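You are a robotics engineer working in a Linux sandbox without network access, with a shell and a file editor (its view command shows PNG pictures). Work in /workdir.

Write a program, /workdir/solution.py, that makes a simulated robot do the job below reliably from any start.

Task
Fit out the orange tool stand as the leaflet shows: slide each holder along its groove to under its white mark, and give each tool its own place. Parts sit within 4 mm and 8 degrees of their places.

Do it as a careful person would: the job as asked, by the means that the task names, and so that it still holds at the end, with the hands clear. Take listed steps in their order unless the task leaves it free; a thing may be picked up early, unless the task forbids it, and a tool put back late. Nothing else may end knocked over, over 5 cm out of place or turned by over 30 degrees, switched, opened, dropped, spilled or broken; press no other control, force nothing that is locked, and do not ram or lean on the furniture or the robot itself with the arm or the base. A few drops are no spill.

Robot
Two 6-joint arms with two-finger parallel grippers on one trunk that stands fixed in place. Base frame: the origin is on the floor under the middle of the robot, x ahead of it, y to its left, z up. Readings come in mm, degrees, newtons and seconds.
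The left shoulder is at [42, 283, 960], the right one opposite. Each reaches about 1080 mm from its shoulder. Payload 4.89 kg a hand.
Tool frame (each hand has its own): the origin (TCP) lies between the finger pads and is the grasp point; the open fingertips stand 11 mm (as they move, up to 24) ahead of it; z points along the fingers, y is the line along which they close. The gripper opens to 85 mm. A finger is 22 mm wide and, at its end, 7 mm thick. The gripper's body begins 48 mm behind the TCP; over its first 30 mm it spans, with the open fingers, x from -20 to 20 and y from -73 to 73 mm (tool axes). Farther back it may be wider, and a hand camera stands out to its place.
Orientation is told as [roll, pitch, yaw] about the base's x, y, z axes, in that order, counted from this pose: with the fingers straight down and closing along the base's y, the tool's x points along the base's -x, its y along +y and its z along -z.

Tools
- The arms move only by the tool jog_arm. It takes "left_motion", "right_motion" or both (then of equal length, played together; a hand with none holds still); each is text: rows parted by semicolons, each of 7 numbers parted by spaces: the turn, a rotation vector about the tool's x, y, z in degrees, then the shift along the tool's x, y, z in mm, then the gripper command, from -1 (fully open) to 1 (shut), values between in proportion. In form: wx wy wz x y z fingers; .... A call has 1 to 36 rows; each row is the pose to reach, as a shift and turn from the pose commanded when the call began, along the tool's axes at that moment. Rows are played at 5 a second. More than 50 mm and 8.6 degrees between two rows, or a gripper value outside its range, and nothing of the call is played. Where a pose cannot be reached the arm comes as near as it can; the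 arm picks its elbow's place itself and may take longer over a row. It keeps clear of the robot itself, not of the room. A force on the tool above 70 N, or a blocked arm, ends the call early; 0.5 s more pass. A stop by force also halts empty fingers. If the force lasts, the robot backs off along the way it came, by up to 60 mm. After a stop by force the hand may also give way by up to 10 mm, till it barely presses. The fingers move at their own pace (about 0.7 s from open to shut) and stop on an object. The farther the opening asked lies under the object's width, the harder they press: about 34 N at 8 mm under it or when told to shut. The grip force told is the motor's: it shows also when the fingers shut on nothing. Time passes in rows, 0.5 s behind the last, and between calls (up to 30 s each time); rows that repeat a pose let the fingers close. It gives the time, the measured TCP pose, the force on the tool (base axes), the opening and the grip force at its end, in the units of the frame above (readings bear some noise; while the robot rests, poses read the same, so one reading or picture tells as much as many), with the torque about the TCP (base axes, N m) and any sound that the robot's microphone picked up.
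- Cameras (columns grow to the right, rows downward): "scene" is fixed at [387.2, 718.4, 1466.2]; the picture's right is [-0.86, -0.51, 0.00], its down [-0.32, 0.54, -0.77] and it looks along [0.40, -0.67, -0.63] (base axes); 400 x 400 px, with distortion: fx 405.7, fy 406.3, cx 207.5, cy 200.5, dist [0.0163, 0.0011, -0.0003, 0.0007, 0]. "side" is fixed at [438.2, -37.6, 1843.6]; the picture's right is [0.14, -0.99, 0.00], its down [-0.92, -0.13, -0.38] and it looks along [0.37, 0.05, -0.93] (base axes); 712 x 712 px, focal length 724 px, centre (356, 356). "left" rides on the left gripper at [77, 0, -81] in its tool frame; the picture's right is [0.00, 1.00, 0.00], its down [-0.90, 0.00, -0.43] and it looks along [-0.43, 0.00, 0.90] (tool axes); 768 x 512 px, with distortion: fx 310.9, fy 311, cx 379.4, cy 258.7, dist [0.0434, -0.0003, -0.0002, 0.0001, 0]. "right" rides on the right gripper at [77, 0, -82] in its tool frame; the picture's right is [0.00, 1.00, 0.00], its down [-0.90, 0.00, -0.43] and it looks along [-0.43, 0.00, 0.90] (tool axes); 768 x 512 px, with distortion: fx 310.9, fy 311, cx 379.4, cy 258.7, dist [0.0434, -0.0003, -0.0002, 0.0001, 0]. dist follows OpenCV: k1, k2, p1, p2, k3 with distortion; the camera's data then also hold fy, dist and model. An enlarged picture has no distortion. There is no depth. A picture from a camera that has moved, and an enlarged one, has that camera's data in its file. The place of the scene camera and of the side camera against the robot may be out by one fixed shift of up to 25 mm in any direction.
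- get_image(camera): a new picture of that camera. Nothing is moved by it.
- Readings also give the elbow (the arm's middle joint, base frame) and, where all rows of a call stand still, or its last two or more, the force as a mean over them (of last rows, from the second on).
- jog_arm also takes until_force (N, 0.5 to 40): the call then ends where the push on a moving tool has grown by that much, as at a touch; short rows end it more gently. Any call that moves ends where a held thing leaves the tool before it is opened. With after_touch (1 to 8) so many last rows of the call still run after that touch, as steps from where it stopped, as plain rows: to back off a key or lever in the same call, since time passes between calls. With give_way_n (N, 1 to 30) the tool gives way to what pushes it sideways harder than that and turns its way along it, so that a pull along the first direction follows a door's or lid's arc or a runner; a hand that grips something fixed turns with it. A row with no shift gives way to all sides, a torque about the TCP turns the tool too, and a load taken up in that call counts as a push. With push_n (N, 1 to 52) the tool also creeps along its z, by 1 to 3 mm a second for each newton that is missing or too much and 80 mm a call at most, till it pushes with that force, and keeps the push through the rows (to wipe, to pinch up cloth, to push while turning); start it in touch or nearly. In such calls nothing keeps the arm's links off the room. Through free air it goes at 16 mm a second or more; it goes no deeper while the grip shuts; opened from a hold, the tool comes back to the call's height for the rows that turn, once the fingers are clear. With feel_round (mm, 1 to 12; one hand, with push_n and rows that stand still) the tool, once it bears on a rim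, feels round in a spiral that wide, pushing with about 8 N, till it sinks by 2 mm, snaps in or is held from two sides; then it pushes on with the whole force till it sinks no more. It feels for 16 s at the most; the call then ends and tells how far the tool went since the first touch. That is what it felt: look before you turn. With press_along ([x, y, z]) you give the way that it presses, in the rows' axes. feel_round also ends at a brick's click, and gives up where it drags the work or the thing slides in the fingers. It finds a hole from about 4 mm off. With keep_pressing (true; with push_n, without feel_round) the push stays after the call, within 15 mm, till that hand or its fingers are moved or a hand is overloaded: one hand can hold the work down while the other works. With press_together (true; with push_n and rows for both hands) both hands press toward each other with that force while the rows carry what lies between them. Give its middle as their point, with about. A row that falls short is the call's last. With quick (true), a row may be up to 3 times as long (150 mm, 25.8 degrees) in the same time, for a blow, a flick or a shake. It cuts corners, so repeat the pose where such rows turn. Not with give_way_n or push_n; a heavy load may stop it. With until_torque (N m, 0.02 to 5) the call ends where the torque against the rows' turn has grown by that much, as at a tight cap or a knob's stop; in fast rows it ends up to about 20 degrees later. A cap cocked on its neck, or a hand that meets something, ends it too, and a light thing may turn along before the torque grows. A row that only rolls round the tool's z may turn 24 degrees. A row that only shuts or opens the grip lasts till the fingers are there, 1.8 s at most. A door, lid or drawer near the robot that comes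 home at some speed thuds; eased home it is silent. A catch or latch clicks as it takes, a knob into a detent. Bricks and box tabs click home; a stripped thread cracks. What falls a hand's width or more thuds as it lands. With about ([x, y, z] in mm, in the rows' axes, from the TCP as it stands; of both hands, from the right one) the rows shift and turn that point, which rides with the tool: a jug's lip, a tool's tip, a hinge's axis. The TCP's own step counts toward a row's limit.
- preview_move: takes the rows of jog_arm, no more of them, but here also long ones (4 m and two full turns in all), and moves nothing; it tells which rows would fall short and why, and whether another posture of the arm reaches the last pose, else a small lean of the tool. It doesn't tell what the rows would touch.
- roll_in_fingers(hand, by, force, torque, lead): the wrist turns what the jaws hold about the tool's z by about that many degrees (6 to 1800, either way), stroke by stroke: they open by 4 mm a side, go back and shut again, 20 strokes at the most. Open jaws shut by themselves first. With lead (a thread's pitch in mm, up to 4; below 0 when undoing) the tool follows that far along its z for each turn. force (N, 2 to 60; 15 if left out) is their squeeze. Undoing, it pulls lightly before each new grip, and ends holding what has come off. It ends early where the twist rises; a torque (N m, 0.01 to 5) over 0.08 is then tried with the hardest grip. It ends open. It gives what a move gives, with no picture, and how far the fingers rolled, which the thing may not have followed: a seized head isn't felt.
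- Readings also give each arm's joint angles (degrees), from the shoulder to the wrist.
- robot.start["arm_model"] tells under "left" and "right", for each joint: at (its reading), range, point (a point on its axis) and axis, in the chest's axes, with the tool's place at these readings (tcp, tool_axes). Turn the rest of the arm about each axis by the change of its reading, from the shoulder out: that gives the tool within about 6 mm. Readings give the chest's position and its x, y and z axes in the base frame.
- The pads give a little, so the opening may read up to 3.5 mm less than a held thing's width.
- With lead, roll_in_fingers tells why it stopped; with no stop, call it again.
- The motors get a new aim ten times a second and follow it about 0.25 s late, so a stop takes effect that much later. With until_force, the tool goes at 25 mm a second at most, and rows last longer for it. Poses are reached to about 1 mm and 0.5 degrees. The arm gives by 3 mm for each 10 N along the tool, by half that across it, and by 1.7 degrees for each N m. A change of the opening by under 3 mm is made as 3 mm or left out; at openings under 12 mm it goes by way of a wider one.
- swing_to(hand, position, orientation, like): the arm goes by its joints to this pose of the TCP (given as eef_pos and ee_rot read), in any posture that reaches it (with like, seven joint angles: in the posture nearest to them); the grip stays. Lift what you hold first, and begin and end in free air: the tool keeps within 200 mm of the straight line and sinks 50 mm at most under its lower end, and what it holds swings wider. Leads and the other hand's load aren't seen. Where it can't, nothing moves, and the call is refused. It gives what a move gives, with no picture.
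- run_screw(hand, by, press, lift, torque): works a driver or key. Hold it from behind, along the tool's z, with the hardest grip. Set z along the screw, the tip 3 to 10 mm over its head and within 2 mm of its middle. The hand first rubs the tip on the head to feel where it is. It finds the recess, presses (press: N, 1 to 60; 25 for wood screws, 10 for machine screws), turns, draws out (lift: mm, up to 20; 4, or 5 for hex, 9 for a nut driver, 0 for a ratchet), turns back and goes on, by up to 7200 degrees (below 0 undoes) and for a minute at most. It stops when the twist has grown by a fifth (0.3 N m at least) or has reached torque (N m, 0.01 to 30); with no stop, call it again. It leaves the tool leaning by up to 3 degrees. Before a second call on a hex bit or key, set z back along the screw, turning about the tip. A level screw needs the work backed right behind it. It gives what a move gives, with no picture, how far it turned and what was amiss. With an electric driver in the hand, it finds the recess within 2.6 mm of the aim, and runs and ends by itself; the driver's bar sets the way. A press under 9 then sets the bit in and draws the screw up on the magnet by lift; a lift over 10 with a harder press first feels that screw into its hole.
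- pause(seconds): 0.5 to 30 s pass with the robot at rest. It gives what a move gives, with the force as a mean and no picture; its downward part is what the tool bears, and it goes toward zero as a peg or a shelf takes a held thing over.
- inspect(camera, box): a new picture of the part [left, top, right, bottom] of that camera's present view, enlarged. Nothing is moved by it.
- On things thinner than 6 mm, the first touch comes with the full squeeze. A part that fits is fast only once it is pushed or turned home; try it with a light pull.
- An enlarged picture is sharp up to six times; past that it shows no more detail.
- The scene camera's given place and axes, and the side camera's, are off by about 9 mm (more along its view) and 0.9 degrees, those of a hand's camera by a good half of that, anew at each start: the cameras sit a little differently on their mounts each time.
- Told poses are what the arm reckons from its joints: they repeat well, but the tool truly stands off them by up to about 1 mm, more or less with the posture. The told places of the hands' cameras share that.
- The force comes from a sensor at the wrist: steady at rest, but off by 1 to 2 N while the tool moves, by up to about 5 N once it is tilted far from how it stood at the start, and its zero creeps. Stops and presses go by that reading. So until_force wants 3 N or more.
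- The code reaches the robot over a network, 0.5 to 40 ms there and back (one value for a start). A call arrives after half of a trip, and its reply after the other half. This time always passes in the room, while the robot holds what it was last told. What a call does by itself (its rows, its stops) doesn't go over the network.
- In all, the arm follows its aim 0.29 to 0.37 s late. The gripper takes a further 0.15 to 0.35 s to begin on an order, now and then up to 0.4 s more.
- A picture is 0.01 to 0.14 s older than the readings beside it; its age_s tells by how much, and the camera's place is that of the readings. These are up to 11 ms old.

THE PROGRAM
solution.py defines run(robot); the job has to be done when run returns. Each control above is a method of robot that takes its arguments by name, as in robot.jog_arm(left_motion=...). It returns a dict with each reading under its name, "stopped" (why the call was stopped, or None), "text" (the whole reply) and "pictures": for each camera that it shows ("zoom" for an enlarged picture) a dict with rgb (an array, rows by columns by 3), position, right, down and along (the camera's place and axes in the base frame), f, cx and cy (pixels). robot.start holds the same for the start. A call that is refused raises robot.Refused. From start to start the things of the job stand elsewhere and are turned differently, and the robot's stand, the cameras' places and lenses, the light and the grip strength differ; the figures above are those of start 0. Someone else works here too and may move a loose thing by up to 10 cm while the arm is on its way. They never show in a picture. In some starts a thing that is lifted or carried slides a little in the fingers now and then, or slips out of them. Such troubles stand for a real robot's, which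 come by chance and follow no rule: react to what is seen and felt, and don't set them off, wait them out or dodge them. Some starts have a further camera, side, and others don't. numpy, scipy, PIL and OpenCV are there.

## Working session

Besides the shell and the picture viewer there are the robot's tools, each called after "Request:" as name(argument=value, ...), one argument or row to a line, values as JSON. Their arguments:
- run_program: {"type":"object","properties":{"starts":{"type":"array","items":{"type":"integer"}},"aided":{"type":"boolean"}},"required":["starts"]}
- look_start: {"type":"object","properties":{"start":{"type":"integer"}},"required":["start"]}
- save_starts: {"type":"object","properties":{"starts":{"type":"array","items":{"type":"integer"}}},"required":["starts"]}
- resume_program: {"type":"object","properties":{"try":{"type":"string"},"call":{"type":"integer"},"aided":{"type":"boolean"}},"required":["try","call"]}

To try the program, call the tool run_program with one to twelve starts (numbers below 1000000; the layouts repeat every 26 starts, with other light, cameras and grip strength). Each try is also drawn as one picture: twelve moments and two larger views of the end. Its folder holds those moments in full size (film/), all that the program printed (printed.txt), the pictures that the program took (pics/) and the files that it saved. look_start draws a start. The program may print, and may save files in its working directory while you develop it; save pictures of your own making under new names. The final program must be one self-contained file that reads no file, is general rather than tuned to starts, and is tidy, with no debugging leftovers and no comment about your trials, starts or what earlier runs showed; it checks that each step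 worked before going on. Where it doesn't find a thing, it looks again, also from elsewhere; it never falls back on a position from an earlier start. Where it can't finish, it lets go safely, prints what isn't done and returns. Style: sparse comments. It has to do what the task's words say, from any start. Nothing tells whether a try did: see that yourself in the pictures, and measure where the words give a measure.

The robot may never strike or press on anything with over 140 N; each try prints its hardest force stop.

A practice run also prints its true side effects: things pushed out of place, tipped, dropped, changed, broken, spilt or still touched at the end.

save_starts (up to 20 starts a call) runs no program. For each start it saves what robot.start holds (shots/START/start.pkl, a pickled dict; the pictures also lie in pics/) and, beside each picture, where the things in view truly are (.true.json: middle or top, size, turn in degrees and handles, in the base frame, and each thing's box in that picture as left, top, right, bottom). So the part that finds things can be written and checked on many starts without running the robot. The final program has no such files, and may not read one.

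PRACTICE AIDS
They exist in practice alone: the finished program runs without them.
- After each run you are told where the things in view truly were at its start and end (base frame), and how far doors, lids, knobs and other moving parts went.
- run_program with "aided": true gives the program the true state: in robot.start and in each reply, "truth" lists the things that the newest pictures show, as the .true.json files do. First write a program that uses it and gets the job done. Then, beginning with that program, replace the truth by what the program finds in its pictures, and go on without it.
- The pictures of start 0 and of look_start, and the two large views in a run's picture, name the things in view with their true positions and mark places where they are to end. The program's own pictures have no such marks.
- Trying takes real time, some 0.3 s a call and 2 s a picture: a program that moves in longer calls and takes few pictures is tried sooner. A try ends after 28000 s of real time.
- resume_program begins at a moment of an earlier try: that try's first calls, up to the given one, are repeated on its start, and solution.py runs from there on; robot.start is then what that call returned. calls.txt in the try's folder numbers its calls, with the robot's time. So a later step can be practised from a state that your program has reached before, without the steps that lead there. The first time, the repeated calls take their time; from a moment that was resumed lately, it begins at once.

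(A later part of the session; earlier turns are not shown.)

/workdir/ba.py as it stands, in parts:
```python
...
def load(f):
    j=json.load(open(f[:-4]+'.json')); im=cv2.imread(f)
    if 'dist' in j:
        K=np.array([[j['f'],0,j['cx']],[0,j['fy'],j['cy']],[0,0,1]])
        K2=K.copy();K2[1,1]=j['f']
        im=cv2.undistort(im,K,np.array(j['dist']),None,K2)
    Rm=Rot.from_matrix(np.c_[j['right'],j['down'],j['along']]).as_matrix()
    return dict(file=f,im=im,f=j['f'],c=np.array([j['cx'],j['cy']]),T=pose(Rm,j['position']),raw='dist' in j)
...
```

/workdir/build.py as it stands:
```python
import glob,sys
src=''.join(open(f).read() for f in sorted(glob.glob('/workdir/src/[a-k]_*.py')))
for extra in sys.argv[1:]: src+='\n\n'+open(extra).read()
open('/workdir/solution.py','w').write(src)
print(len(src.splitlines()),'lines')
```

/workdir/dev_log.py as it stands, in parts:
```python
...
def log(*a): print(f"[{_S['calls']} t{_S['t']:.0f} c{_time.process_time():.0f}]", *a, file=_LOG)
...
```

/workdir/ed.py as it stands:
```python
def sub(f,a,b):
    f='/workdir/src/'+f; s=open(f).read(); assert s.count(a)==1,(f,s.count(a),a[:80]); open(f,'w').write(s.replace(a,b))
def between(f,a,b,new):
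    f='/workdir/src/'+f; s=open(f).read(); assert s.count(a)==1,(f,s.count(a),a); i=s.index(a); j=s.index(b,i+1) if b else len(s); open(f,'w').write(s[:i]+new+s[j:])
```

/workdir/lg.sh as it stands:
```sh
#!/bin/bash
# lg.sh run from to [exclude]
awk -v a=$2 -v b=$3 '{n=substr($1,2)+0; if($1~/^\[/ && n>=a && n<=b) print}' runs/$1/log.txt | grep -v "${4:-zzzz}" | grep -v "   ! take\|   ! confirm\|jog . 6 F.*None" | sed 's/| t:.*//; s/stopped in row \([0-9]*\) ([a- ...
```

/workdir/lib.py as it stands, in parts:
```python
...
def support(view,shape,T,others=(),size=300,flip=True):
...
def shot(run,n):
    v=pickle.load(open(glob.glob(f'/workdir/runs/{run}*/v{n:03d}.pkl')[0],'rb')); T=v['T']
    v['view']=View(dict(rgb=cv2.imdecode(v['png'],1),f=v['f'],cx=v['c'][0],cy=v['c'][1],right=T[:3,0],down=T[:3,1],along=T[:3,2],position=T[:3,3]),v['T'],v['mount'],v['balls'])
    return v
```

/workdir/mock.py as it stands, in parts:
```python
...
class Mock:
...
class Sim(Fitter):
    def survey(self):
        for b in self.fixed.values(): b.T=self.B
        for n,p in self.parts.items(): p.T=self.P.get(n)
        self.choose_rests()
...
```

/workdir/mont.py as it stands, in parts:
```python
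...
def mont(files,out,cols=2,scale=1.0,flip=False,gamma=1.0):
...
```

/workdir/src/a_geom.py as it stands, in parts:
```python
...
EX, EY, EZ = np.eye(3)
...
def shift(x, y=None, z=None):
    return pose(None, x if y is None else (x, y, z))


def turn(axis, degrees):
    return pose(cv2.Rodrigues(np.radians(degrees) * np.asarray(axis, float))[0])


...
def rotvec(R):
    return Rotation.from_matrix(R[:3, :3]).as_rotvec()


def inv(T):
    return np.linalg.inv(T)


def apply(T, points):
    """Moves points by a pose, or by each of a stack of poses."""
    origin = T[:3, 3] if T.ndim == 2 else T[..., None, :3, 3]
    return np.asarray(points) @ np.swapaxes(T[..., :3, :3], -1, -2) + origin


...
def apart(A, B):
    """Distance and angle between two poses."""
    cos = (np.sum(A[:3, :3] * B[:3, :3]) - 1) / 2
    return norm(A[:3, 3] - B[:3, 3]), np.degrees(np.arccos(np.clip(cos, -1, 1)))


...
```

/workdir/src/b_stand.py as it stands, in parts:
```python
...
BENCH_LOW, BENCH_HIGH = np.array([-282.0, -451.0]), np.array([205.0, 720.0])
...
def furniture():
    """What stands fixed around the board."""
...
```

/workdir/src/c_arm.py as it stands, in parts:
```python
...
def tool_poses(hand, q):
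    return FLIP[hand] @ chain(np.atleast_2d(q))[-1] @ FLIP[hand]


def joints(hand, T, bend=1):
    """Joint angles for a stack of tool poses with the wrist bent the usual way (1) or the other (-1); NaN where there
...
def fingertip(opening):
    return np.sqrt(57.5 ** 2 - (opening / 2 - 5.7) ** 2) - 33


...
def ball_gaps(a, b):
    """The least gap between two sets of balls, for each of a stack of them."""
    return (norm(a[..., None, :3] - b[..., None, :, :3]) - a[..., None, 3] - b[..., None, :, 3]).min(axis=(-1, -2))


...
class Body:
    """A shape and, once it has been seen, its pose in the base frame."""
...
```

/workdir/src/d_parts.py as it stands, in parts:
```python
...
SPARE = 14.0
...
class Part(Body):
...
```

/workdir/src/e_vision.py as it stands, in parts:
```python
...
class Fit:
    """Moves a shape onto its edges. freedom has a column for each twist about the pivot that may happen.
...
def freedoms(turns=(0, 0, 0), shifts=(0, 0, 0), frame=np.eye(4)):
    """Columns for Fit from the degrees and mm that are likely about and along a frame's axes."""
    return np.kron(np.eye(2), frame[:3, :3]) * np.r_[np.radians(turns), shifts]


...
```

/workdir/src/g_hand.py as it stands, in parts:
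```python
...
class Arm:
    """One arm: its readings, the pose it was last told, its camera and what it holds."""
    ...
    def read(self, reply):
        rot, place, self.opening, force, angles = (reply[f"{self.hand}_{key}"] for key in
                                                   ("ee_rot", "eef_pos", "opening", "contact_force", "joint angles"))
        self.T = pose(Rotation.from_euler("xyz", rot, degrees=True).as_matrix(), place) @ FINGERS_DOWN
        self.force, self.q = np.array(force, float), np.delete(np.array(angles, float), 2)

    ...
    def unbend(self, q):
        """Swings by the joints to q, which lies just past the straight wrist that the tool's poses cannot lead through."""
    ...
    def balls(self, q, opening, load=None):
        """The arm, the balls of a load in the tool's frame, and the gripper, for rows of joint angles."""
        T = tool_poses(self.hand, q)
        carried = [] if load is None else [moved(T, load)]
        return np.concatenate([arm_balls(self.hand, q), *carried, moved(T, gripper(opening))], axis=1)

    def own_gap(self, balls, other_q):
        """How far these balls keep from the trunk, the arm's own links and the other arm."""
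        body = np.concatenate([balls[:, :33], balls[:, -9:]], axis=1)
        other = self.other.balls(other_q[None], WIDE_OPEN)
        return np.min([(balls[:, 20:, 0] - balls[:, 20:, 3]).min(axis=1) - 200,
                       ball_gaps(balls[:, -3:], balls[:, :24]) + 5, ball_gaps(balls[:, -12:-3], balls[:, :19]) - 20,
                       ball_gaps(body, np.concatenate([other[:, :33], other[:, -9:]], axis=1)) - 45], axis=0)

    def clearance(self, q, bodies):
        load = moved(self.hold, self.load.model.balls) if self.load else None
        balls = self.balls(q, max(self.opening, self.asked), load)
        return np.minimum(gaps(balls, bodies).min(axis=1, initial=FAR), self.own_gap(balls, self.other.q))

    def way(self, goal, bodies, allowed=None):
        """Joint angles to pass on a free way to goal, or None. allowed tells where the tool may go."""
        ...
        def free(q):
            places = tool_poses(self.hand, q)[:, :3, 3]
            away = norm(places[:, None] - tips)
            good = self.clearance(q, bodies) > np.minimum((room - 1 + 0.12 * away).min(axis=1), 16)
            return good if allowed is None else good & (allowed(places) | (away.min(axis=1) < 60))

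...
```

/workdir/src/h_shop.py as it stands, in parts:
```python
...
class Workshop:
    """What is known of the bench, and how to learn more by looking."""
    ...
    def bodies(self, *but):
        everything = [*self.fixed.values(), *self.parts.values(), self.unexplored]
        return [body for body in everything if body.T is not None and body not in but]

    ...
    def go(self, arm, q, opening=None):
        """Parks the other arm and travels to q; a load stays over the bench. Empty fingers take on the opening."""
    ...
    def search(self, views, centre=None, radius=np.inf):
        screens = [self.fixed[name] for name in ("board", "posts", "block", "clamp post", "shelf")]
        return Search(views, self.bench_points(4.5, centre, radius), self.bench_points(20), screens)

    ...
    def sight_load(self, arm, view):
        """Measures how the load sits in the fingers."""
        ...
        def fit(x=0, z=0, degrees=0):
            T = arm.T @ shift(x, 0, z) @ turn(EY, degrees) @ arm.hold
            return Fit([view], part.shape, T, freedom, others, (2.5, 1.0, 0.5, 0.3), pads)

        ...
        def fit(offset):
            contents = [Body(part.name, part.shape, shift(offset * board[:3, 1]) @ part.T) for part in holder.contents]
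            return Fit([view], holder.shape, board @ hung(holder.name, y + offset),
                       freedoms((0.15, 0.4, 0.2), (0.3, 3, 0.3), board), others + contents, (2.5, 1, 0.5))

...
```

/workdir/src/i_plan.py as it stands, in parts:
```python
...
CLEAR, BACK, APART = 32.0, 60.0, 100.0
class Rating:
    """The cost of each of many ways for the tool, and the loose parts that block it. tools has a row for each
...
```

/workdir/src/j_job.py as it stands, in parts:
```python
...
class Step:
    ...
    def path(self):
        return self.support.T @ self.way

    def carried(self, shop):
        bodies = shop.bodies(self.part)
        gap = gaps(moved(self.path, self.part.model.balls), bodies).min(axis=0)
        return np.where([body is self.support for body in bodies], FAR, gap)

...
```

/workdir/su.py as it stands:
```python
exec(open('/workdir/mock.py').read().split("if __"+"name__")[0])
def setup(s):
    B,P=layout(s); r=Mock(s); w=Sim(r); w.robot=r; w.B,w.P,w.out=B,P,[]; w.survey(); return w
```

```bash
cd /workdir; ls runs/023_start25 | grep -v "^v[0-9]"; grep -n "DO \|  ! \|handover\|swing\| take \|seek\|found" runs/023_start25/log.txt | sed 's/ t[0-9]* c[0-9]*\]//; s/  */ /g' | cut -d: -f2- | cut -c1-130 | head -120
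```

```text
calls.txt
film
film.png
log.txt
pics
printed.txt
solution.py
[37 DO pocket
[37 take cork block left cost 0.5 w 50 z [-0. -0. -1.] x [ 1. -0.09 -0. ]
[56 take pocket left cost 1.9 w 62.0 z [-0.14 -0.48 -0.87] x [ 0.25 0.83 -0.5 ]
[79 DO cork block
[79 take cork block left cost 1.6 w 50 z [-0.39 -0.31 -0.87] x [ 0.68 0.54 -0.5 ]
[100 DO walnut rack
[100 take walnut rack right cost 1.2 w 44.0 z [-0.01 -0.16 -0.99] x [-0.1 0.98 -0.16]
[111 handover right [ -4.89 19.2 103.55 115.7 91. -42.63] cost 37.4 [-45.86 48.25 13.85] [ 0.97 -0.26 0. ] [ 25.35 69.5 84.13 241.
[123 handover left [ 28.4 79.04 37.79 186.15 86.01 153.66] cost 15.3 [-38.43 -52.43 13.85] [ 0.71 0.71 -0. ] [ -3.79 37.29 64.27 1
[135 ! bring there is no free way for the arm
[135 ! do there is no free way for the arm
[143 DO walnut rack
[143 take walnut rack right cost 5.5 w 27.7 z [-0.44 -0.57 -0.69] x [ 0.17 0.7 -0.69]
[152 ! bring there is no free way for the arm
[152 ! do there is no free way for the arm
[159 DO walnut rack
[159 take walnut rack right cost 5.5 w 27.7 z [-0.72 0.02 -0.69] x [ 0.67 0.28 -0.69]
[168 ! bring there is no free way for the arm
[168 ! do there is no free way for the arm
[175 DO walnut rack
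[175 take walnut rack right cost 5.5 w 27.7 z [-0.69 -0.21 -0.69] x [ 0.55 0.47 -0.69]
[184 ! bring there is no free way for the arm
[184 ! do there is no free way for the arm
[191 DO walnut rack
[191 take walnut rack right cost 5.5 w 27.7 z [-0.7 -0.17 -0.69] x [ 0.57 0.45 -0.69]
[200 ! bring there is no free way for the arm
[200 ! do there is no free way for the arm
[207 DO walnut rack
[207 take walnut rack right cost 5.5 w 27.7 z [-0.67 -0.27 -0.69] x [ 0.5 0.52 -0.69]
[216 ! bring there is no free way for the arm
[216 ! do there is no free way for the arm
[223 DO beech rack
[223 take beech rack right cost 3.9 w 44.0 z [ 0.09 0.14 -0.99] x [0.77 0.62 0.16]
[233 handover right [ 5.59 41.38 74.39 53.13 121.33 85.41] cost 37.3 [-19.87 -61.55 10.85] [-0.5 0.87 -0. ] [ 45.38 39.92 115.55 2
[241 ! grasp the fingers missed the beech rack
[241 ! do the fingers missed the beech rack
[250 DO beech rack
[250 take beech rack right cost 1.6 w 44.0 z [ 0.22 -0.13 -0.97] x [ 0.83 -0.5 0.26]
[260 handover right [-12.5 24.98 91.36 110.08 84.96 130.76] cost 37.5 [-10.42 -49.25 10.85] [-0.97 0.26 -0. ] [ 26.87 73.38 61.89 
[273 handover left [ 49.51 57.24 87.01 242.34 79.49 44.05] cost 16.5 [-46.45 27.55 10.85] [ 0.71 0.71 -0. ] [-11.15 21.23 80.31 56
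[306 DO red tool
[306 take red tool right cost 2.6 w 24.6 z [-0. -0.5 -0.87] x [ 0. 0.87 -0.5 ]
[327 DO green tool
[327 take green tool right cost 4.1 w 24.6 z [ 0.11 -0.49 -0.87] x [ 0.19 -0.85 0.5 ]
[348 DO blue tool
[348 take blue tool right cost 4.3 w 24.6 z [ 0. -0.5 -0.87] x [ 0. -0.87 0.5 ]
[370 DO inner peg
[370 take inner peg right cost 4.2 w 13 z [ 0.16 -0.31 -0.94] x [ 0.44 -0.83 0.35]
[423 ! check the inner peg is not on the stand
[423 ! do the inner peg is not on the stand
[423 DO inner peg
[423 seek inner peg
[433 found inner peg [ 785.24 -343.11 753.67] [ -89.52 -3.47 -9.07 -109.59 108.13 17.62]
[433 take inner peg right cost 20.6 w 13 z [-0.01 -0.26 -0.97] x [-0.05 -0.96 0.26]
[451 take inner peg left cost 2.6 w 13 z [-0.21 0.06 -0.98] x [ 0.27 0.96 -0. ]
[479 ! check the inner peg is not on the stand
[479 ! do the inner peg is not on the stand
[479 DO inner peg
[479 seek inner peg
[484 found inner peg [ 578.91 -314.35 754.57] [ 88.52 24.16 39.27 -160.13 -33.92 19.32]
[484 take inner peg right cost 22.2 w 13 z [ 0.53 -0.63 -0.57] x [ 0.36 -0.44 0.82]
[501 take inner peg right cost 1.7 w 13 z [ 0.24 -0.48 -0.85] x [ 0.02 0.87 -0.49]
[525 DO outer peg
[525 take outer peg right cost 4.0 w 13 z [-0.06 -0.77 -0.64] x [-0.05 -0.63 0.77]
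[548 DO tape
[548 take tape right cost 2.9 w 76 z [-0.49 0.11 -0.87] x [-0.85 0.18 0.5 ]
[564 ! do the tape catches on its peg
[571 DO tape
[571 take tape right cost 2.3 w 76 z [ 0.41 -0.29 -0.87] x [ 0.71 -0.49 0.5 ]
[587 ! do the tape catches on its peg
[594 DO tape
[594 take tape right cost 2.3 w 76 z [-0.44 -0.24 -0.87] x [-0.76 -0.41 0.5 ]
[610 ! do the tape catches on its peg
[617 DO tape
[617 take tape right cost 2.3 w 76 z [ 0.19 -0.46 -0.87] x [ 0.32 -0.8 0.5 ]
[633 ! do the tape catches on its peg
[640 DO tape
[640 take tape right cost 2.3 w 76 z [-0.38 -0.32 -0.87] x [-0.66 -0.56 0.5 ]
[656 ! do the tape catches on its peg
[663 DO tape
[663 take tape right cost 2.3 w 76 z [ 0.02 -0.5 -0.87] x [ 0.04 -0.87 0.5 ]
[679 ! do the tape catches on its peg
[686 DO disc
[686 seek disc
[690 found disc [ 284.63 -382.57 794.23] [ 122.47 6.47 126.56 -95.87 -365.15 54.67]
[690 take disc right cost 2.7 w 12 z [-0.35 -0.03 -0.94] x [ 0.94 -0. -0.35]
[720 DO pocket
[722 DO cork block
[723 DO walnut rack
[723 ! do there is no way to take the walnut rack to its place
[723 DO walnut rack
[723 ! do there is no way to take the walnut rack to its place
[723 DO beech rack
[725 DO red tool
[726 DO green tool
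[727 DO blue tool
[728 DO inner peg
[730 DO outer peg
[732 DO tape
[732 take tape right cost 2.3 w 76 z [-0.49 -0.08 -0.87] x [-0.85 -0.14 0.5 ]
[748 ! do the tape catches on its peg
[755 DO tape
[755 take tape right cost 2.3 w 76 z [-0.02 -0.5 -0.87] x [-0.03 -0.87 0.5 ]
[771 ! do the tape catches on its peg
[778 DO tape
[778 take tape right cost 2.3 w 76 z [-0.49 -0.11 -0.87] x [-0.84 -0.2 0.5 ]
[794 ! do the tape catches on its peg
[801 DO tape
[801 take tape right cost 2.3 w 76 z [-0.24 -0.44 -0.87] x [-0.42 -0.76 0.5 ]
[817 ! do the tape catches on its peg
[824 DO tape
[824 take tape right cost 2.3 w 76 z [ 0.26 -0.43 -0.87] x [ 0.46 -0.74 0.5 ]
[840 ! do the tape catches on its peg
[847 DO tape
[847 take tape right cost 2.3 w 76 z [ 0.21 -0.45 -0.87] x [ 0.37 -0.78 0.5 ]
[863 ! do the tape catches on its peg
[870 DO disc
```

```bash
cd /workdir && ./lg.sh 023_start25 370 425 | head -80; ./lg.sh 023_start25 525 571 | head -60
```

```text
[370 look 77 r
[370 board [-0.04 -0.29 -0.08] 0.71/381
[370 holder beech rack 2.0 1 0.81 best 0.81/143
[370 check blue tool [0.78 0.09 0.42] [0.89 0.7 ] 0.74/143
[370 DO inner peg
[370 take inner peg right cost 4.2 w 13 z [0.16 -0.31 -0.94] x [0.44 -0.83 0.35]
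[373 look 78 r
[373 find inner peg 0.70
[373 confirm inner peg [0.27 0.13 0.24 -0.13 -0.11 -0.47] 0.79
[380 grasped right 12.8 [-0.8 -1. -0.8]
[380 held 12.8 [-0.8 -1. -0.8]
[380 bring
[381 at z [-0. -0.21 -0.98] x [-0. -0.98 0.21]
[382 look 79 r
[382 hold [0.27 -8.38 -0.31 -9.12 -0.12 11.36] 1 0.66 best 0.66/178
[382 board [0. -0. -0.] 0.23/517
[384 look 80 r
[384 hold [0.08 -0.16 0.05 0.01 0.01 -0.08] 1 0.66 best 0.66/182
[384 board [0. -0. -0.] 0.00/0
[387 feel [4.5 -0.3 1.3] 19 s [-5.1 1.3 0.8]
[389 look 81 r
[389 hold [-0.76 -0. -0.32 0.86 -0.5 -0.47] 1 0.69 best 0.69/175
[389 board [0. -0. -0.] 0.00/0
[392 feel [4.6 -1.2 -0.9] 19 s [-2. 0. -0.1]
[394 look 82 r
[394 hold [0.33 7.6 0.65 6.41 0.51 -11.04] 1 0.86 best 0.86/155
[394 board [0. -0. -0.] 0.00/0
[397 feel [47.5 0.1 -1.6] 11 s [-1.2 0.1 0.2]
[398 look 83 r
[398 hold [0.32 -8.98 0.61 13.67 -0.78 -6.75] 1 0.55 best 0.55/55
[398 board [0. -0. -0.] 0.00/0
[398 true False [10.17 43.62 6.35] [0.44 12.83 -1.13]
[400 look 84 r
[400 hold [2.54 -1.62 -0.26 -4.56 1.95 4.43] 1 0.55 best 0.55/155
[400 board [0. -0. -0.] 0.00/0
[403 feel [40.6 0.3 -0.6] 13 s [-0.7 -0.2 -0.3]
[404 look 85 r
[404 hold [1.31 3.76 1.41 0.79 -0.02 -1.09] 1 0.77 best 0.77/111
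[404 board [0. -0. -0.] 0.15/488
[404 true True [-1.28 35.47 2.61] [1.75 -0.75 -0.39]
[405 look 86 r
[405 hold [-0.13 -2.67 0.27 1.54 -0.12 -0.23] 1 0.63 best 0.63/107
[405 board [0. -0. -0.] 0.15/504
[406 jog r 12 F [-1.2 1.2 -0.4] op 12.8 None
[406 let_go inner peg [-0.49 -75.4 170.48]
[410 look 87 r
[410 board [0. -0. -0.] 0.26/1040
[410 holder inner peg -48.7 14 0.30 best 0.48/139
[410 check inner peg [0. -48.7 -0. ] [48.7 0. ] 0.26/153
[410 push inner peg [48.7 0.07 -0. ]
[414 jog r 12 F [-1.7 -2.4 0. ] op 0.0 None
[416 pushed [49.07 0.07 -0. ]
[418 look 88 r
[418 board [0.3 0.06 -0.29] 0.73/1154
[418 holder inner peg None 14 0.26 best 0.29/163
[420 look 89 r
[420 board [0.22 0.23 -0.15] 0.75/913
[420 holder inner peg None 14 0.30 best 0.32/178
[423 look 90 r
[423 board [0.11 0.1 -0.48] 0.73/1094
[423 holder inner peg None 14 0.30 best 0.32/171
[423 ! check the inner peg is not on the stand
[423 ! do the inner peg is not on the stand
[423 DO inner peg
[423 seek inner peg
[425 look 91 r
[425 find inner peg 0.10
[525 look 117 r
[525 board [0.32 0.14 -0.18] 0.73/886
[525 holder inner peg 0.5 1 0.71 best 0.71/175
[525 check inner peg [0. 0.52 -0. ] [0.52 0. ] 0.71/175
[525 DO outer peg
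[525 take outer peg right cost 4.0 w 13 z [-0.06 -0.77 -0.64] x [-0.05 -0.63 0.77]
[527 look 118 r
[527 find inner peg 0.70
[527 confirm outer peg [0.07 -0.29 0.18 0.64 0.09 -0.46] 0.82
[534 grasped right 12.8 [-0.7 -1.2 0.3]
[534 held 12.8 [-0.7 -1.2 0.3]
[534 bring
[535 at z [0. -0.67 -0.74] x [0. -0.74 0.67]
[536 look 119 r
[536 hold [-0.15 0.22 0.03 -0.47 0.06 -0.47] 1 0.80 best 0.80/150
[536 board [0.77 0.67 0.04] 0.69/586
[538 look 120 r
[538 hold [-0.13 -0.59 0.29 0.33 -0.21 -0.18] 1 0.72 best 0.72/162
[538 board [0.77 0.86 0.48] 0.55/536
[541 feel [36.4 -0.4 -0.3] 13 s [-0.8 -0.5 -0.1]
[542 look 121 r
[542 hold [-1.31 -7.54 -0.81 3.03 -0.82 -0.55] 1 0.72 best 0.72/114
[542 board [0.51 0.61 -0.02] 0.57/522
[542 true True [0.23 33.38 -1.86] [-1.85 10.39 -0.24]
[543 look 122 r
[543 hold [-0.43 -0.02 -0.16 0.07 -0.16 -0.14] 1 0.71 best 0.71/116
[543 board [0.5 0.59 -0.02] 0.57/522
[544 jog r 12 F [-0.9 -0.6 0. ] op 12.8 None
[544 let_go outer peg [-5.7 -178.58 167.52]
[548 look 123 r
[548 board [0.22 0.59 -0.24] 0.61/804
[548 holder outer peg -0.2 1 0.82 best 0.82/147
[548 check outer peg [0. -0.15 -0. ] [0.15 0. ] 0.82/147
[548 DO tape
[548 take tape right cost 2.9 w 76 z [-0.49 0.11 -0.87] x [-0.85 0.18 0.5 ]
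[550 look 124 r
[550 find tape 0.81
[550 confirm tape [0.13 -0.12 0.21 0.07 -0.02 0.09] 0.90
[557 grasped right 72.8 [-1.3 1.1 -0.8]
[557 held 72.8 [-1.3 1.1 -0.8]
[557 bring
[558 at z [-0.43 -0.86 0.27] x [-0.75 0.51 0.42]
[559 look 125 r
[559 hold [0.62 0.63 -0.14 -0.3 0.05 -0.01] 1 0.78 best 0.78/124
[559 board [1.1 0.22 -0.06] 0.62/133
[559 holder outer peg None 1 0.00 best 0.00/0
[559 board [1.1 0.22 -0.06] 0.62/133
[562 jog r 4 F [-2.2 -1.6 1. ] op 72.8 None
[563 jog r 4 F [-2.1 -1.8 0.3] op 72.8 None
[564 ! do the tape catches on its peg
[565 look 126 r
[565 hold [0.07 -0.14 -0.14 0.03 0.01 0.03] 1 0.80 best 0.80/123
[565 set_down
[567 look 127 r
[567 hold [-0.27 -0.87 -0.31 0.25 -0.01 0.04] 1 0.89 best 0.89/123
[568 jog r 5 F [-1.1 -1. 0.1] op 72.8 None
[569 jog r 3 F [-0.7 -1.3 1.1] op 72.8 stop 16
[569 let_go tape [-206.46 64.91 12.02]
[571 put tape [714.3 -271.45 751.54] [0. -0. 115.11 -206.4 64.67 12. ]
[571 DO tape
```

```bash
cd /workdir && grep -n "^56[2-4]\b" runs/023_start25/calls.txt | cut -c1-420; sed -n 1,3p runs/023_start25/calls.txt | cut -c1-200; cat > t28.py <<'E'
exec(open('/workdir/lib.py').read())
run,name=sys.argv[1:3]; ims=[]
for i in map(int,sys.argv[3:]):
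    s=shot(run,i); v=s['view']; n=shot(run,i+1); sh=SHAPES['peg' if 'peg' in name else name]
    hold=n['hold'] if n['load']==name and s['load']==name else None
    T=s['T']@hold if hold is not None else s['parts'][name][0]
    ims.append(support(v,sh,T,size=380))
    if s['load']==name: ims.append(support(v,sh,s['T']@s['hold'],size=380))
mont([cv2.copyMakeBorder(i,0,380-i.shape[0],0,380-i.shape[1],0) for i in ims],'/tmp/m.png',4)
E
python3 t28.py 023_start25 "inner peg" 79 82 83 85
```

```text
562:562 1300.7 s jog_arm
563:563 1302.4 s jog_arm
564:564 1303.7 s jog_arm
1 6.7 s jog_arm
2 6.8 s inspect
3 10.5 s jog_arm
```

View /tmp/m.png

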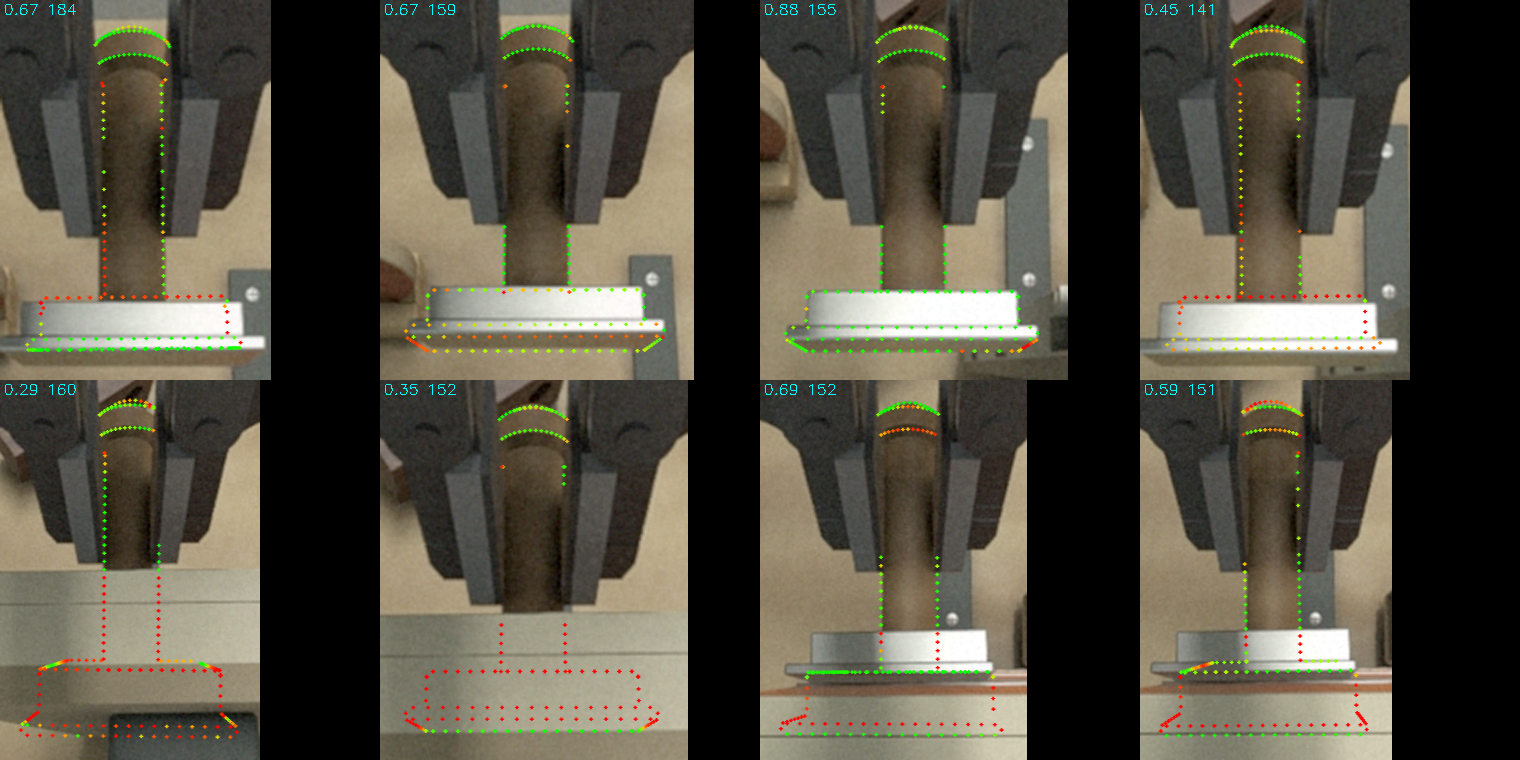

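```bash
cd /workdir && cat >> su.py <<'E'
def restore(run,n):
    s=shot(run,n); r=Mock(int(run.split('start')[1])%26); w=Sim(r); w.robot=r; w.B,w.P,w.out=s['board'],{k:T for k,(T,_) in s['parts'].items()},[]; w.survey()
    for k,(_,p) in s['parts'].items(): w.parts[k].placed=p
    arm=w.left if s['hand']=='left' else w.right
    for a in w.arms:
        a.q=s['q'] if a is arm else a.rest; a.T=a.aim=r.T[a.hand]=tool_poses(a.hand,a.q)[0]; r.r[a.hand+'_joint angles']=np.insert(a.q,2,0)
    arm.opening=arm.asked=s['opening']
    if s['load']: arm.load,arm.hold=w.parts[s['load']],s['hold']; arm.asked-=11; r.width[arm.hand]=s['opening']+1.5
    return w,arm,s
E
grep -n "^\[1[45][0-9] .*look" runs/023_start25/log.txt | head -4; cat > t29.py <<'E'
exec(open('/workdir/su.py').read())
w,arm,s=restore('023_start25',125); st=w.step_of[arm.load]
q=joints('right',st.path@inv(arm.hold),np.sign(arm.q[4])); print(arm.q,'\n',q); b=arm.balls(q,73); print(arm.own_gap(b,w.left.rest), ball_gaps(b[:, -3:], b[:, :24]) + 5, ball_gaps(b[:, -12:-3], b[:, :19]) - 20,(b[:, 20:, 0] - b[:, 20:, 3]).min(axis=1) - 200)
E
python3 t29.py
```

```text
159:[145 t362 c70]    look 37 r
168:[153 t374 c71]    look 38 r
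171:[155 t378 c73]    look 39 r
[ 12.8  52.   83.9  21.9 137.8  82.5] 
 [[ 12.89  51.79  84.11  21.98 137.9   82.33]
 [ 10.09  50.89  86.18  21.79 140.45  84.12]
 [  5.    49.78  88.93  20.41 145.    87.91]
 [  4.95  51.72  88.75  22.15 145.04  87.95]]
[23.15 21.33 17.57 18.91] [56.5  52.58 45.66 45.59] [23.15 21.33 17.57 18.91] [232.75 232.79 232.86 232.86]
```

```bash
cd /workdir && cat > dev_x.py <<'E'
import pickle
def run(robot):
    arm=Arm(robot,'right',np.random.default_rng(0)); out=open('log.txt','w',buffering=1)
    def preview(qs):
        P=inv(arm.T)@tool_poses('right',qs)
        return robot.preview_move(right_motion=';'.join(' '.join(f'{v:.3f}' for v in (*np.degrees(rotvec(s)),*s[:3,3],-1)) for s in P))['text']
    q=np.array([12.89,51.79,84.11,21.98,137.9,82.33]); print(arm.unbend(q),arm.q,file=out)
    print(preview(np.linspace(q,[5,49.78,88.93,20.41,145,87.91],12)),file=out)
    for q4 in range(-40,261,60):
        for q6 in (-135,-90,-45,0,45,90,135):
            q=np.array([30,15,85,q4,105,q6.__float__()])
            ok=arm.unbend(q)
            if not ok or np.abs(arm.q-q).max()>3: print(q4,q6,'no',arm.q,file=out); continue
            print(q4,q6,preview(np.array([np.r_[q[:4],a,q6] for a in range(108,172,2)])).replace('\n',' ')[:260],file=out)
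E
python3 build.py dev_x.py
```

```text
2143 lines
```

Request:
run_program(
  starts=[13],
)

```text
start 13: the program ran to its end; ended at 94 s after 83 calls; force stops 0; side effects: none; picture: runs/024_start13/film.png
truly, at the start (base frame, mm): beech tool rack middle [857.0, 346.0, 766.0], turned -82.0 degrees; walnut centre rack middle [767.0, 262.0, 766.0], turned 91.0 degrees; slatwall peg middle [771.0, -86.0, 763.0], turned -76.0 degrees; slatwall peg middle [830.0, -158.0, 763.0], turned -92.0 degrees; black slatwall pocket middle [935.0, -170.0, 766.0], turned 27.0 degrees; red bradawl middle [829.0, -20.0, 751.0], turned -86.0 degrees; green scriber middle [813.0, 133.0, 751.0], turned -112.0 degrees; blue file middle [797.0, 45.0, 751.0], turned -87.0 degrees; silver cone centre middle [893.0, -98.0, 780.0], turned 122.0 degrees; black cup centre middle [874.0, 225.0, 779.0], turned 141.0 degrees; gold ring centre middle [1029.0, 204.0, 777.0], turned -160.0 degrees; small sanding disc middle [883.0, -415.0, 795.0], turned -90.0 degrees; yellow tape roll middle [790.0, -262.0, 752.0], turned -117.0 degrees; small cork block middle [950.0, -307.0, 754.0], turned 30.0 degrees
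truly, at the end (base frame, mm): beech tool rack middle [857.0, 346.0, 766.0], turned -82.0 degrees; walnut centre rack middle [767.0, 262.0, 766.0], turned 91.0 degrees; slatwall peg middle [771.0, -86.0, 763.0], turned -76.0 degrees; slatwall peg middle [830.0, -158.0, 763.0], turned -92.0 degrees; black slatwall pocket middle [935.0, -170.0, 766.0], turned 27.0 degrees; red bradawl middle [829.0, -20.0, 751.0], turned -86.0 degrees; green scriber middle [813.0, 133.0, 751.0], turned -112.0 degrees; blue file middle [797.0, 45.0, 751.0], turned -87.0 degrees; silver cone centre middle [893.0, -98.0, 780.0], turned 122.0 degrees; black cup centre middle [874.0, 225.0, 779.0], turned 141.0 degrees; gold ring centre middle [1029.0, 204.0, 777.0], turned -160.0 degrees; small sanding disc middle [883.0, -415.0, 795.0], turned -90.0 degrees; yellow tape roll middle [790.0, -262.0, 752.0], turned -117.0 degrees; small cork block middle [950.0, -307.0, 754.0], turned 30.0 degrees
```

```bash
cd /workdir && head -c 2500 runs/024_start13/log.txt; echo; wc runs/024_start13/log.txt
```

```text
True [ 12.9  51.8  84.2  22.  138.   82.4]
right hand would fall short: row 6, 7, 8, 9, 10, 11, 12 (row 6: the arm would meet the robot's body; short by 6.0 mm and 0.0 degrees; no clear posture reaches the last pose from here; it does with the tool turned by [-13.0, 5.0, -5.0] degrees about the base axes)
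-40 -135 right hand would fall short: row 2, 3, 4, 5, 6, 7, 8, 9, 10, 11, 12, 13, 14, 15, 16, 17, 18, 19, 20, 21, 22, 23, 24, 25, 26, 27, 28, 29, 30, 31, 32 (row 2: the arm would meet the robot's body; short by 7.0 mm and 2.0 degrees; no clear posture reaches the last 
-40 -90 right hand would fall short: row 3, 4, 5, 6, 7, 8, 9, 10, 11, 12, 13, 14, 15, 16, 17, 18, 19, 20, 21, 22, 23, 24, 25, 26, 27, 28, 29, 30, 31, 32 (row 3: the arm would meet the robot's body; short by 6.0 mm and 2.0 degrees; no clear posture reaches the last pos
-40 -45 no [ 30.   15.   84.9 -40.  105.  -90.2]
-40 0 no [ 30.   15.   84.9 -40.  105.  -90.2]
-40 45 right hand would fall short: row 2, 3, 4, 5, 6, 7, 8, 9, 10, 11, 12, 13, 14, 15, 16, 17, 18, 19, 20, 21, 22, 23, 24, 25, 26, 27, 28, 29, 30, 31, 32 (row 2: the arm would meet the robot's body; short by 8.0 mm and 2.0 degrees; no clear posture reaches the last 
-40 90 right hand would fall short: row 3, 4, 5, 6, 7, 8, 9, 10, 11, 12, 13, 14, 15, 16, 17, 18, 19, 20, 21, 22, 23, 24, 25, 26, 27, 28, 29, 30, 31, 32 (row 3: the arm would meet the robot's body; short by 7.0 mm and 2.0 degrees; no clear posture reaches the last pos
-40 135 no [ 30.   15.   85.1 -40.1 104.9  90.2]
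20 -135 right hand would fall short: row 19, 20, 21, 22, 23, 24, 25, 26, 27, 28, 29, 30, 31, 32 (row 19: the arm would meet the robot's body; short by 5.0 mm and 1.0 degrees; no clear posture reaches the last pose from here; it does with the tool turned by [11.0, 4.0,
20 -90 right hand would fall short: row 18, 19, 20, 21, 22, 23, 24, 25, 26, 27, 28, 29, 30, 31, 32 (row 18: the arm would meet the robot's body; short by 7.0 mm and 2.0 degrees; no clear posture reaches the last pose from here; it does with the tool turned by [8.0, 3
20 -45 every row is in reach
20 0 every row is in reach
20 45 right hand would fall short: row 19, 20, 21, 22, 23, 24, 25, 26, 27, 28, 29, 30, 31, 32 (row 19: the arm would meet the robot's body; short by 4.0 mm and 1.0 degrees; no clear posture reaches the last pose from here; it does with the tool turned by [11.0, 4.0,
20 90 right hand would fall short: row 18, 19, 20, 21, 22, 23, 24, 25, 26, 27, 28, 29, 30, 31, 32 (row 18: the ar
  44 1684 8045 runs/024_start13/log.txt
```

```bash
cd /workdir && cat > t30.py <<'E'
exec(open('/workdir/su.py').read())
import re
arm=Arm(Mock(0),'right',None); Q=[]
for l in open('runs/024_start13/log.txt').read().splitlines()[2:]:
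    a=l.split(); q4,q6=int(a[0]),int(a[1])
    if a[2]=='no': Q.append((q4,q6,105,'no')); continue
    m=re.search(r'\(row (\d+): ([a-z\' ]*)',l)
    Q.append((q4,q6,106+2*int(m[1]),m[2][-8:]) if m else (q4,q6,170,'free'))
for q4,q6,q5,why in Q:
    b=arm.balls(np.array([[30,15,85,q4,q5-1,q6]],float),85)
    print(q4,q6,q5,why,np.int32(np.r_[ball_gaps(b[:, -3:], b[:, :24]), ball_gaps(b[:, -3:], b[:, :20]),ball_gaps(b[:, -12:-3], b[:, :19]),ball_gaps(b[:, 33:-3], b[:, :20]),ball_gaps(b[:, 29:33], b[:, :20])]))
E
python3 t30.py | paste - - 
```

```text
-40 -135 110 t's body [-16 -16   0   0  22]	-40 -90 112 t's body [-52 -52  -4 -10  20]
-40 -45 105 no [ -8  -8   8 -18  27]	-40 0 105 no [ 27  27   3 -23  27]
-40 45 110 t's body [-8 -8  0  0 22]	-40 90 112 t's body [-32 -32  -4 -10  20]
-40 135 105 no [  1   1   0 -18  27]	20 -135 144 t's body [37 37 29 19 42]
20 -90 142 t's body [36 39 25 12 43]	20 -45 170 free [-16 -11  28  19  29]
20 0 170 free [-35 -34  30  19  29]	20 45 144 t's body [27 27 39 19 42]
20 90 142 t's body [42 42 39 12 43]	20 135 170 free [ 0  0 30 19 29]
80 -135 150 t's body [50 51 59 18 38]	80 -90 156 t's body [34 34 51 19 34]
80 -45 170 free [-16 -11  55  19  29]	80 0 170 free [-35 -34  55  19  29]
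80 45 150 t's body [52 56 66 18 38]	80 90 156 t's body [32 32 62 19 34]
80 135 170 free [ 0  0 55 19 29]	140 -135 148 t's body [53 55 70 21 39]
140 -90 152 t's body [33 34 69 27 37]	140 -45 170 free [-16 -11  52  19  29]
140 0 170 free [-35 -34  52  19  29]	140 45 148 t's body [54 59 72 21 39]
140 90 152 t's body [34 34 69 27 37]	140 135 170 free [ 0  0 52 19 29]
200 -135 152 t's body [47 48 43 16 37]	200 -90 154 t's body [30 30 41 23 35]
200 -45 170 free [-31 -31  21  19  28]	200 0 170 free [-35 -34  21  19  28]
200 45 152 t's body [49 52 43 16 37]	200 90 154 t's body [33 33 41 23 35]
200 135 170 free [-4 -4 21 19 28]	260 -135 142 t's body [6 6 9 9 7]
260 -90 154 t's body [-32 -32 -10 -10  -4]	260 -45 158 t's body [-38 -38 -17 -17  -8]
260 0 142 t's body [24 24  9  9  7]	260 45 142 t's body [13 13  9  9  7]
260 90 154 t's body [-24 -24 -10 -10  -4]	260 135 158 t's body [-29 -29 -17 -17  -8]
```

```bash
cd /workdir && python3 - <<'E'
from ed import *
sub('g_hand.py',"""                       ball_gaps(balls[:, -3:], balls[:, :24]) + 5, ball_gaps(balls[:, -12:-3], balls[:, :19]) - 20,""",
"""                       3 * ball_gaps(balls[:, -3:], balls[:, :24]) + 25, 3 * ball_gaps(balls[:, -31:-3], balls[:, :20]) - 60,""")
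E
cat > t29.py <<'E'
exec(open('/workdir/su.py').read())
w,arm,s=restore('023_start25',38); step=w.step_of[arm.load]
hands = step.part.model.symmetries @ inv(arm.hold)
rating = Rating(w, arm, step.part, step.path[:, None] @ hands, arm.opening, arm.opening + SPARE, CLEAR, step.carried(w)); i=np.argmin(rating.cost)
print(arm.q,rating.cost,'\n',rating.q[:,i]); 
if rating.cost[i]<99:
  print(arm.clearance(np.array([arm.q,rating.q[0,i]]),w.bodies(arm.load)))
  for k in range(2):
    t=time.time()
    try: w.go(arm,rating.q[0,i]); print('ok',time.time()-t); break
    except Trouble as e: print(e,time.time()-t)
E
python3 t29.py
```

```text
[ 19.9  26.  108.1  92.3 112.7 139.4] [3.62] 
 [[   5.16   56.57   67.11   30.39 -139.99   94.64]
 [   2.17   57.11   69.54   33.55 -137.01   94.39]
 [   2.2    55.99   71.95   34.83 -137.04   94.39]
 [   2.3    53.06   78.23   38.18 -137.13   94.4 ]
 [   2.4    50.34   84.12   41.33 -137.24   94.41]
 [   2.4    50.34   84.12   41.33 -137.24   94.41]
 [   3.3    49.68   85.45   41.95 -138.14   94.48]
 [   4.71   48.74   87.34   42.81 -139.54   94.6 ]]
[30.   27.41]
there is no free way for the arm 0.5122888088226318
there is no free way for the arm 0.41817665100097656
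```

```bash
cd /workdir && python3 - <<'E'
from ed import *
between('g_hand.py',"        for count in 400, 800, 1600:","            nodes = np.vstack([nodes, q[free(q)]])","""        for count in 400, 800, 1600, 1600:
            share = np.clip(self.rng.uniform(-0.3, 1.3, (count, 1)), 0, 1)
            straight, size = ends[0] + share * (ends[1] - ends[0]), self.rng.uniform(0.05, 1, (count, 1))
            T = tool_poses(self.hand, straight)
            T[:, :3, 3] += size * self.rng.uniform((-350, -250, -40), (120, 250, 350), (count, 3))
            T[:, :3, :3] = Rotation.from_rotvec(0.25 * size * self.rng.normal(size=(count, 3))).as_matrix() @ T[:, :3, :3]
            q = joints(self.hand, T, np.sign(straight[:, 4]))
            if ends[0, 4] * ends[1, 4] < 0:
                near = np.c_[q[:, :3], straight[::-1, 3], np.full(count, 30), straight[::-1, 5]][:count // 4]
                q = np.vstack([q[count // 4:], near, near * (1, 1, 1, 1, -1, 1)])
            q = q[~np.isnan(q[:, 0])]
""")
E
cat >> t29.py <<'E'
w,arm,s=restore('023_start25',38)
for k in range(6):
    t=time.time(); y=arm.way(rating.q[0,i],w.bodies(arm.load),lambda places: np.all(apply(inv(w.board.T), places)[:, :2] > BENCH_LOW + 20, axis=1)); print(time.time()-t,None if y is None else np.int32(y).tolist())
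E
python3 t29.py | tail -7
```

```text
ok 0.32643890380859375
0.29209399223327637 [[-24, 8, 113, 92, 30, 139], [5, 56, 67, 30, -139, 94]]
2.026399850845337 [[0, 13, 91, 47, 109, 119], [-16, 48, 37, 46, 30, 106], [-6, 45, 64, 22, -84, 96], [5, 52, 73, 35, -131, 95], [5, 56, 67, 30, -139, 94]]
1.5729858875274658 [[-2, 33, 88, 63, 77, 125], [-17, 24, 69, 80, 30, 130], [-9, 31, 73, 29, -66, 102], [5, 56, 67, 30, -139, 94]]
1.867321252822876 [[-33, -9, 115, 85, 30, 134], [5, 55, 69, 32, -139, 96], [5, 56, 67, 30, -139, 94]]
1.8901844024658203 [[3, 18, 79, 54, 94, 116], [-17, 24, 68, 71, 30, 124], [-7, 37, 85, 43, -73, 109], [5, 56, 67, 30, -139, 94]]
1.2520751953125 [[2, 28, 81, 61, 94, 125], [-15, 35, 73, 47, 30, 106], [-15, 35, 73, 47, -30, 106], [5, 56, 67, 30, -139, 94]]
```

```bash
cd /workdir && python3 - <<'E'
from ed import *
between('h_shop.py',"        def fit(x=0, z=0, degrees=0):","        if best.agreement > 0.25:","""        def fit(x=0, z=0, degrees=0, spreads=(2.5, 1.0, 0.5, 0.3)):
            T = arm.T @ shift(x, 0, z) @ turn(EY, degrees) @ arm.hold
            return Fit([view], part.shape, T, freedom, others, spreads, pads)

        def merit(trial):
            return trial.agreement - 0.004 * sum(apart(trial.T @ shift(pads), arm.T @ arm.hold @ shift(pads)))

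        best = max(fit(spreads=(0.8, 0.5, 0.3)), fit(), key=merit)
        if merit(best) < 0.68:
            starts = itertools.product((-6, 0, 6), (-3, 4, 11), (-12, 0, 12))
            best = max(best, *(fit(*start, spreads=(1.8, 0.8, 0.5, 0.3)) for start in starts), key=merit)
""")
E
cat > t31.py <<'E'
exec(open('/workdir/su.py').read())
class W: pass
n=0; T0=time.time()
for run in sys.argv[1:]:
    N=len(glob.glob(f'runs/{run}/v*.pkl'))
    for i in range(13,N):
        s=pickle.load(open(f'runs/{run}/v{i:03d}.pkl','rb'))
        if not s['load']: continue
        s=shot(run,i); w=W(); a=W(); name=s['load']; v=s['view']
        mk=lambda k: Part(k,MODELS['peg' if 'peg' in k else k]); a.load=mk(name); a.hold,a.T,a.opening=s['hold'],s['T'],s['opening']
        B=[Body(k,sh,s['board']) for k,sh in furniture().items()] if n==0 or i==13 or B[0].T is not s['board'] and not np.allclose(B[0].T,s['board']) else B
        others=B+[Body(k,SHAPES['peg' if 'peg' in k else k],T) for k,(T,_) in s['parts'].items() if T is not None and k!=name]; w.bodies=lambda p: others
        pads=apply(inv(a.hold),(fingertip(a.opening)-12)*EZ)
        old=Fit([v],a.load.shape,a.T@a.hold,freedoms((1.5,6,1.5),(4,.7,4),a.T),others,(2.5,1,.5,.3),pads)
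        Workshop.sight_load(w,a,v); n+=1
        new=Fit([v],a.load.shape,a.load.T,freedoms(),others,(.5,))
        d=apart(old.T@shift(pads),new.T@shift(pads))
        if d[0]>2 or d[1]>3: print(run[-7:],i,name,f'old {old.agreement:.2f}',np.round(apart(old.T@shift(pads),a.T@s['hold']@shift(pads))),f'new {new.agreement:.2f}/{new.seen:.0f}',np.round(apart(new.T@shift(pads),a.T@s['hold']@shift(pads))))
print(n,time.time()-T0)
E
export OMP_NUM_THREADS=1; python3 t31.py 023_start25 022_start25 > /tmp/a.txt & python3 t31.py 023_start13 023_start18 015_start2; wait; cat /tmp/a.txt
```

```text
start13 77 outer peg old 0.59 [15.  5.] new 0.74/80 [1. 1.]
start18 64 beech rack old 0.85 [3. 3.] new 0.92/119 [0. 0.]
start18 65 beech rack old 0.83 [0. 0.] new 0.87/116 [3. 2.]
_start2 68 green tool old 0.68 [4. 1.] new 0.68/101 [0. 1.]
_start2 79 inner peg old 0.77 [1. 8.] new 0.90/104 [1. 1.]
_start2 84 outer peg old 0.69 [ 8. 10.] new 0.90/145 [0. 0.]
_start2 86 outer peg old 0.78 [5. 7.] new 0.82/125 [2. 2.]
_start2 87 outer peg old 0.77 [1. 1.] new 0.82/128 [3. 4.]
_start2 93 outer peg old 0.73 [3. 2.] new 0.81/137 [3. 3.]
_start2 94 outer peg old 0.71 [4. 8.] new 0.80/140 [6. 5.]
_start2 106 disc old 0.73 [2. 1.] new 0.82/73 [1. 1.]
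142 14.226377248764038
start25 53 beech rack old 0.23 [4. 3.] new 0.39/159 [ 5. 20.]
start25 54 beech rack old 0.41 [1. 2.] new 0.48/166 [3. 8.]
start25 79 inner peg old 0.66 [16.  8.] new 0.91/153 [1. 0.]
start25 80 inner peg old 0.66 [0. 0.] new 0.77/159 [11. 10.]
start25 81 inner peg old 0.69 [1. 1.] new 0.86/164 [15.  8.]
start25 83 inner peg old 0.55 [14.  9.] new 0.69/34 [3. 7.]
start25 84 inner peg old 0.55 [7. 3.] new 0.88/159 [13.  9.]
start25 100 inner peg old 0.46 [3. 6.] new 0.53/182 [15. 12.]
start25 115 inner peg old 0.73 [3. 2.] new 0.77/163 [0. 0.]
start25 121 outer peg old 0.72 [2. 8.] new 0.81/109 [0. 1.]
start25 21 pocket old 0.59 [7. 9.] new 0.81/181 [ 5. 13.]
start25 23 pocket old 0.69 [4. 2.] new 0.81/155 [0. 0.]
start25 27 cork block old 0.69 [2. 8.] new 0.76/140 [3. 1.]
start25 29 cork block old 0.77 [2. 3.] new 0.75/140 [0. 1.]
112 15.512520790100098
```

```bash
cd /workdir && ./lg.sh 023_start25 223 242 | head -30; python3 t28.py 023_start25 "beech rack" 52 53 54 58
```

```text
[223 put walnut rack [404.45 -270.1 763.51] [92.66 31.19 -115.34 -191.39 -232.42 -0. ]
[223 DO beech rack
[223 take beech rack right cost 3.9 w 44.0 z [0.09 0.14 -0.99] x [0.77 0.62 0.16]
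[225 look 52 r
[225 find beech rack 0.81
[225 confirm beech rack [-0.07 0.27 -0.04 -0.05 -0.04 0.26] 0.91
[232 grasped right 45.5 [-1.1 -0.4 -1.6]
[232 held 45.5 [-1.1 -0.4 -1.6]
[233 look 53 r
[233 hold [4.38 19.77 2.32 -0.64 2.07 4.49] 28 0.23 best 0.39/194
[233 handover right [5.59 41.38 74.39 53.13 121.33 85.41] cost 37.3 [-19.87 -61.55 10.85] [-0.5 0.87 -0. ] [45.38 39.92 115.55 224.49 81.59 
[235 look 54 r
[235 hold [1.21 -10.4 3.23 2.41 -0.55 -2.51] 28 0.41 best 0.53/168
[240 jog l 6 F [-0.6 -2.1 -2. ] op 35.2 stop 8
[241 ! grasp the fingers missed the beech rack
[241 ! do the fingers missed the beech rack
[242 look 55 r
[242 hold [-6.53 -11.7 2.32 3.05 -3.28 -2.42] 1 0.79 best 0.79/188
[242 set_down
```

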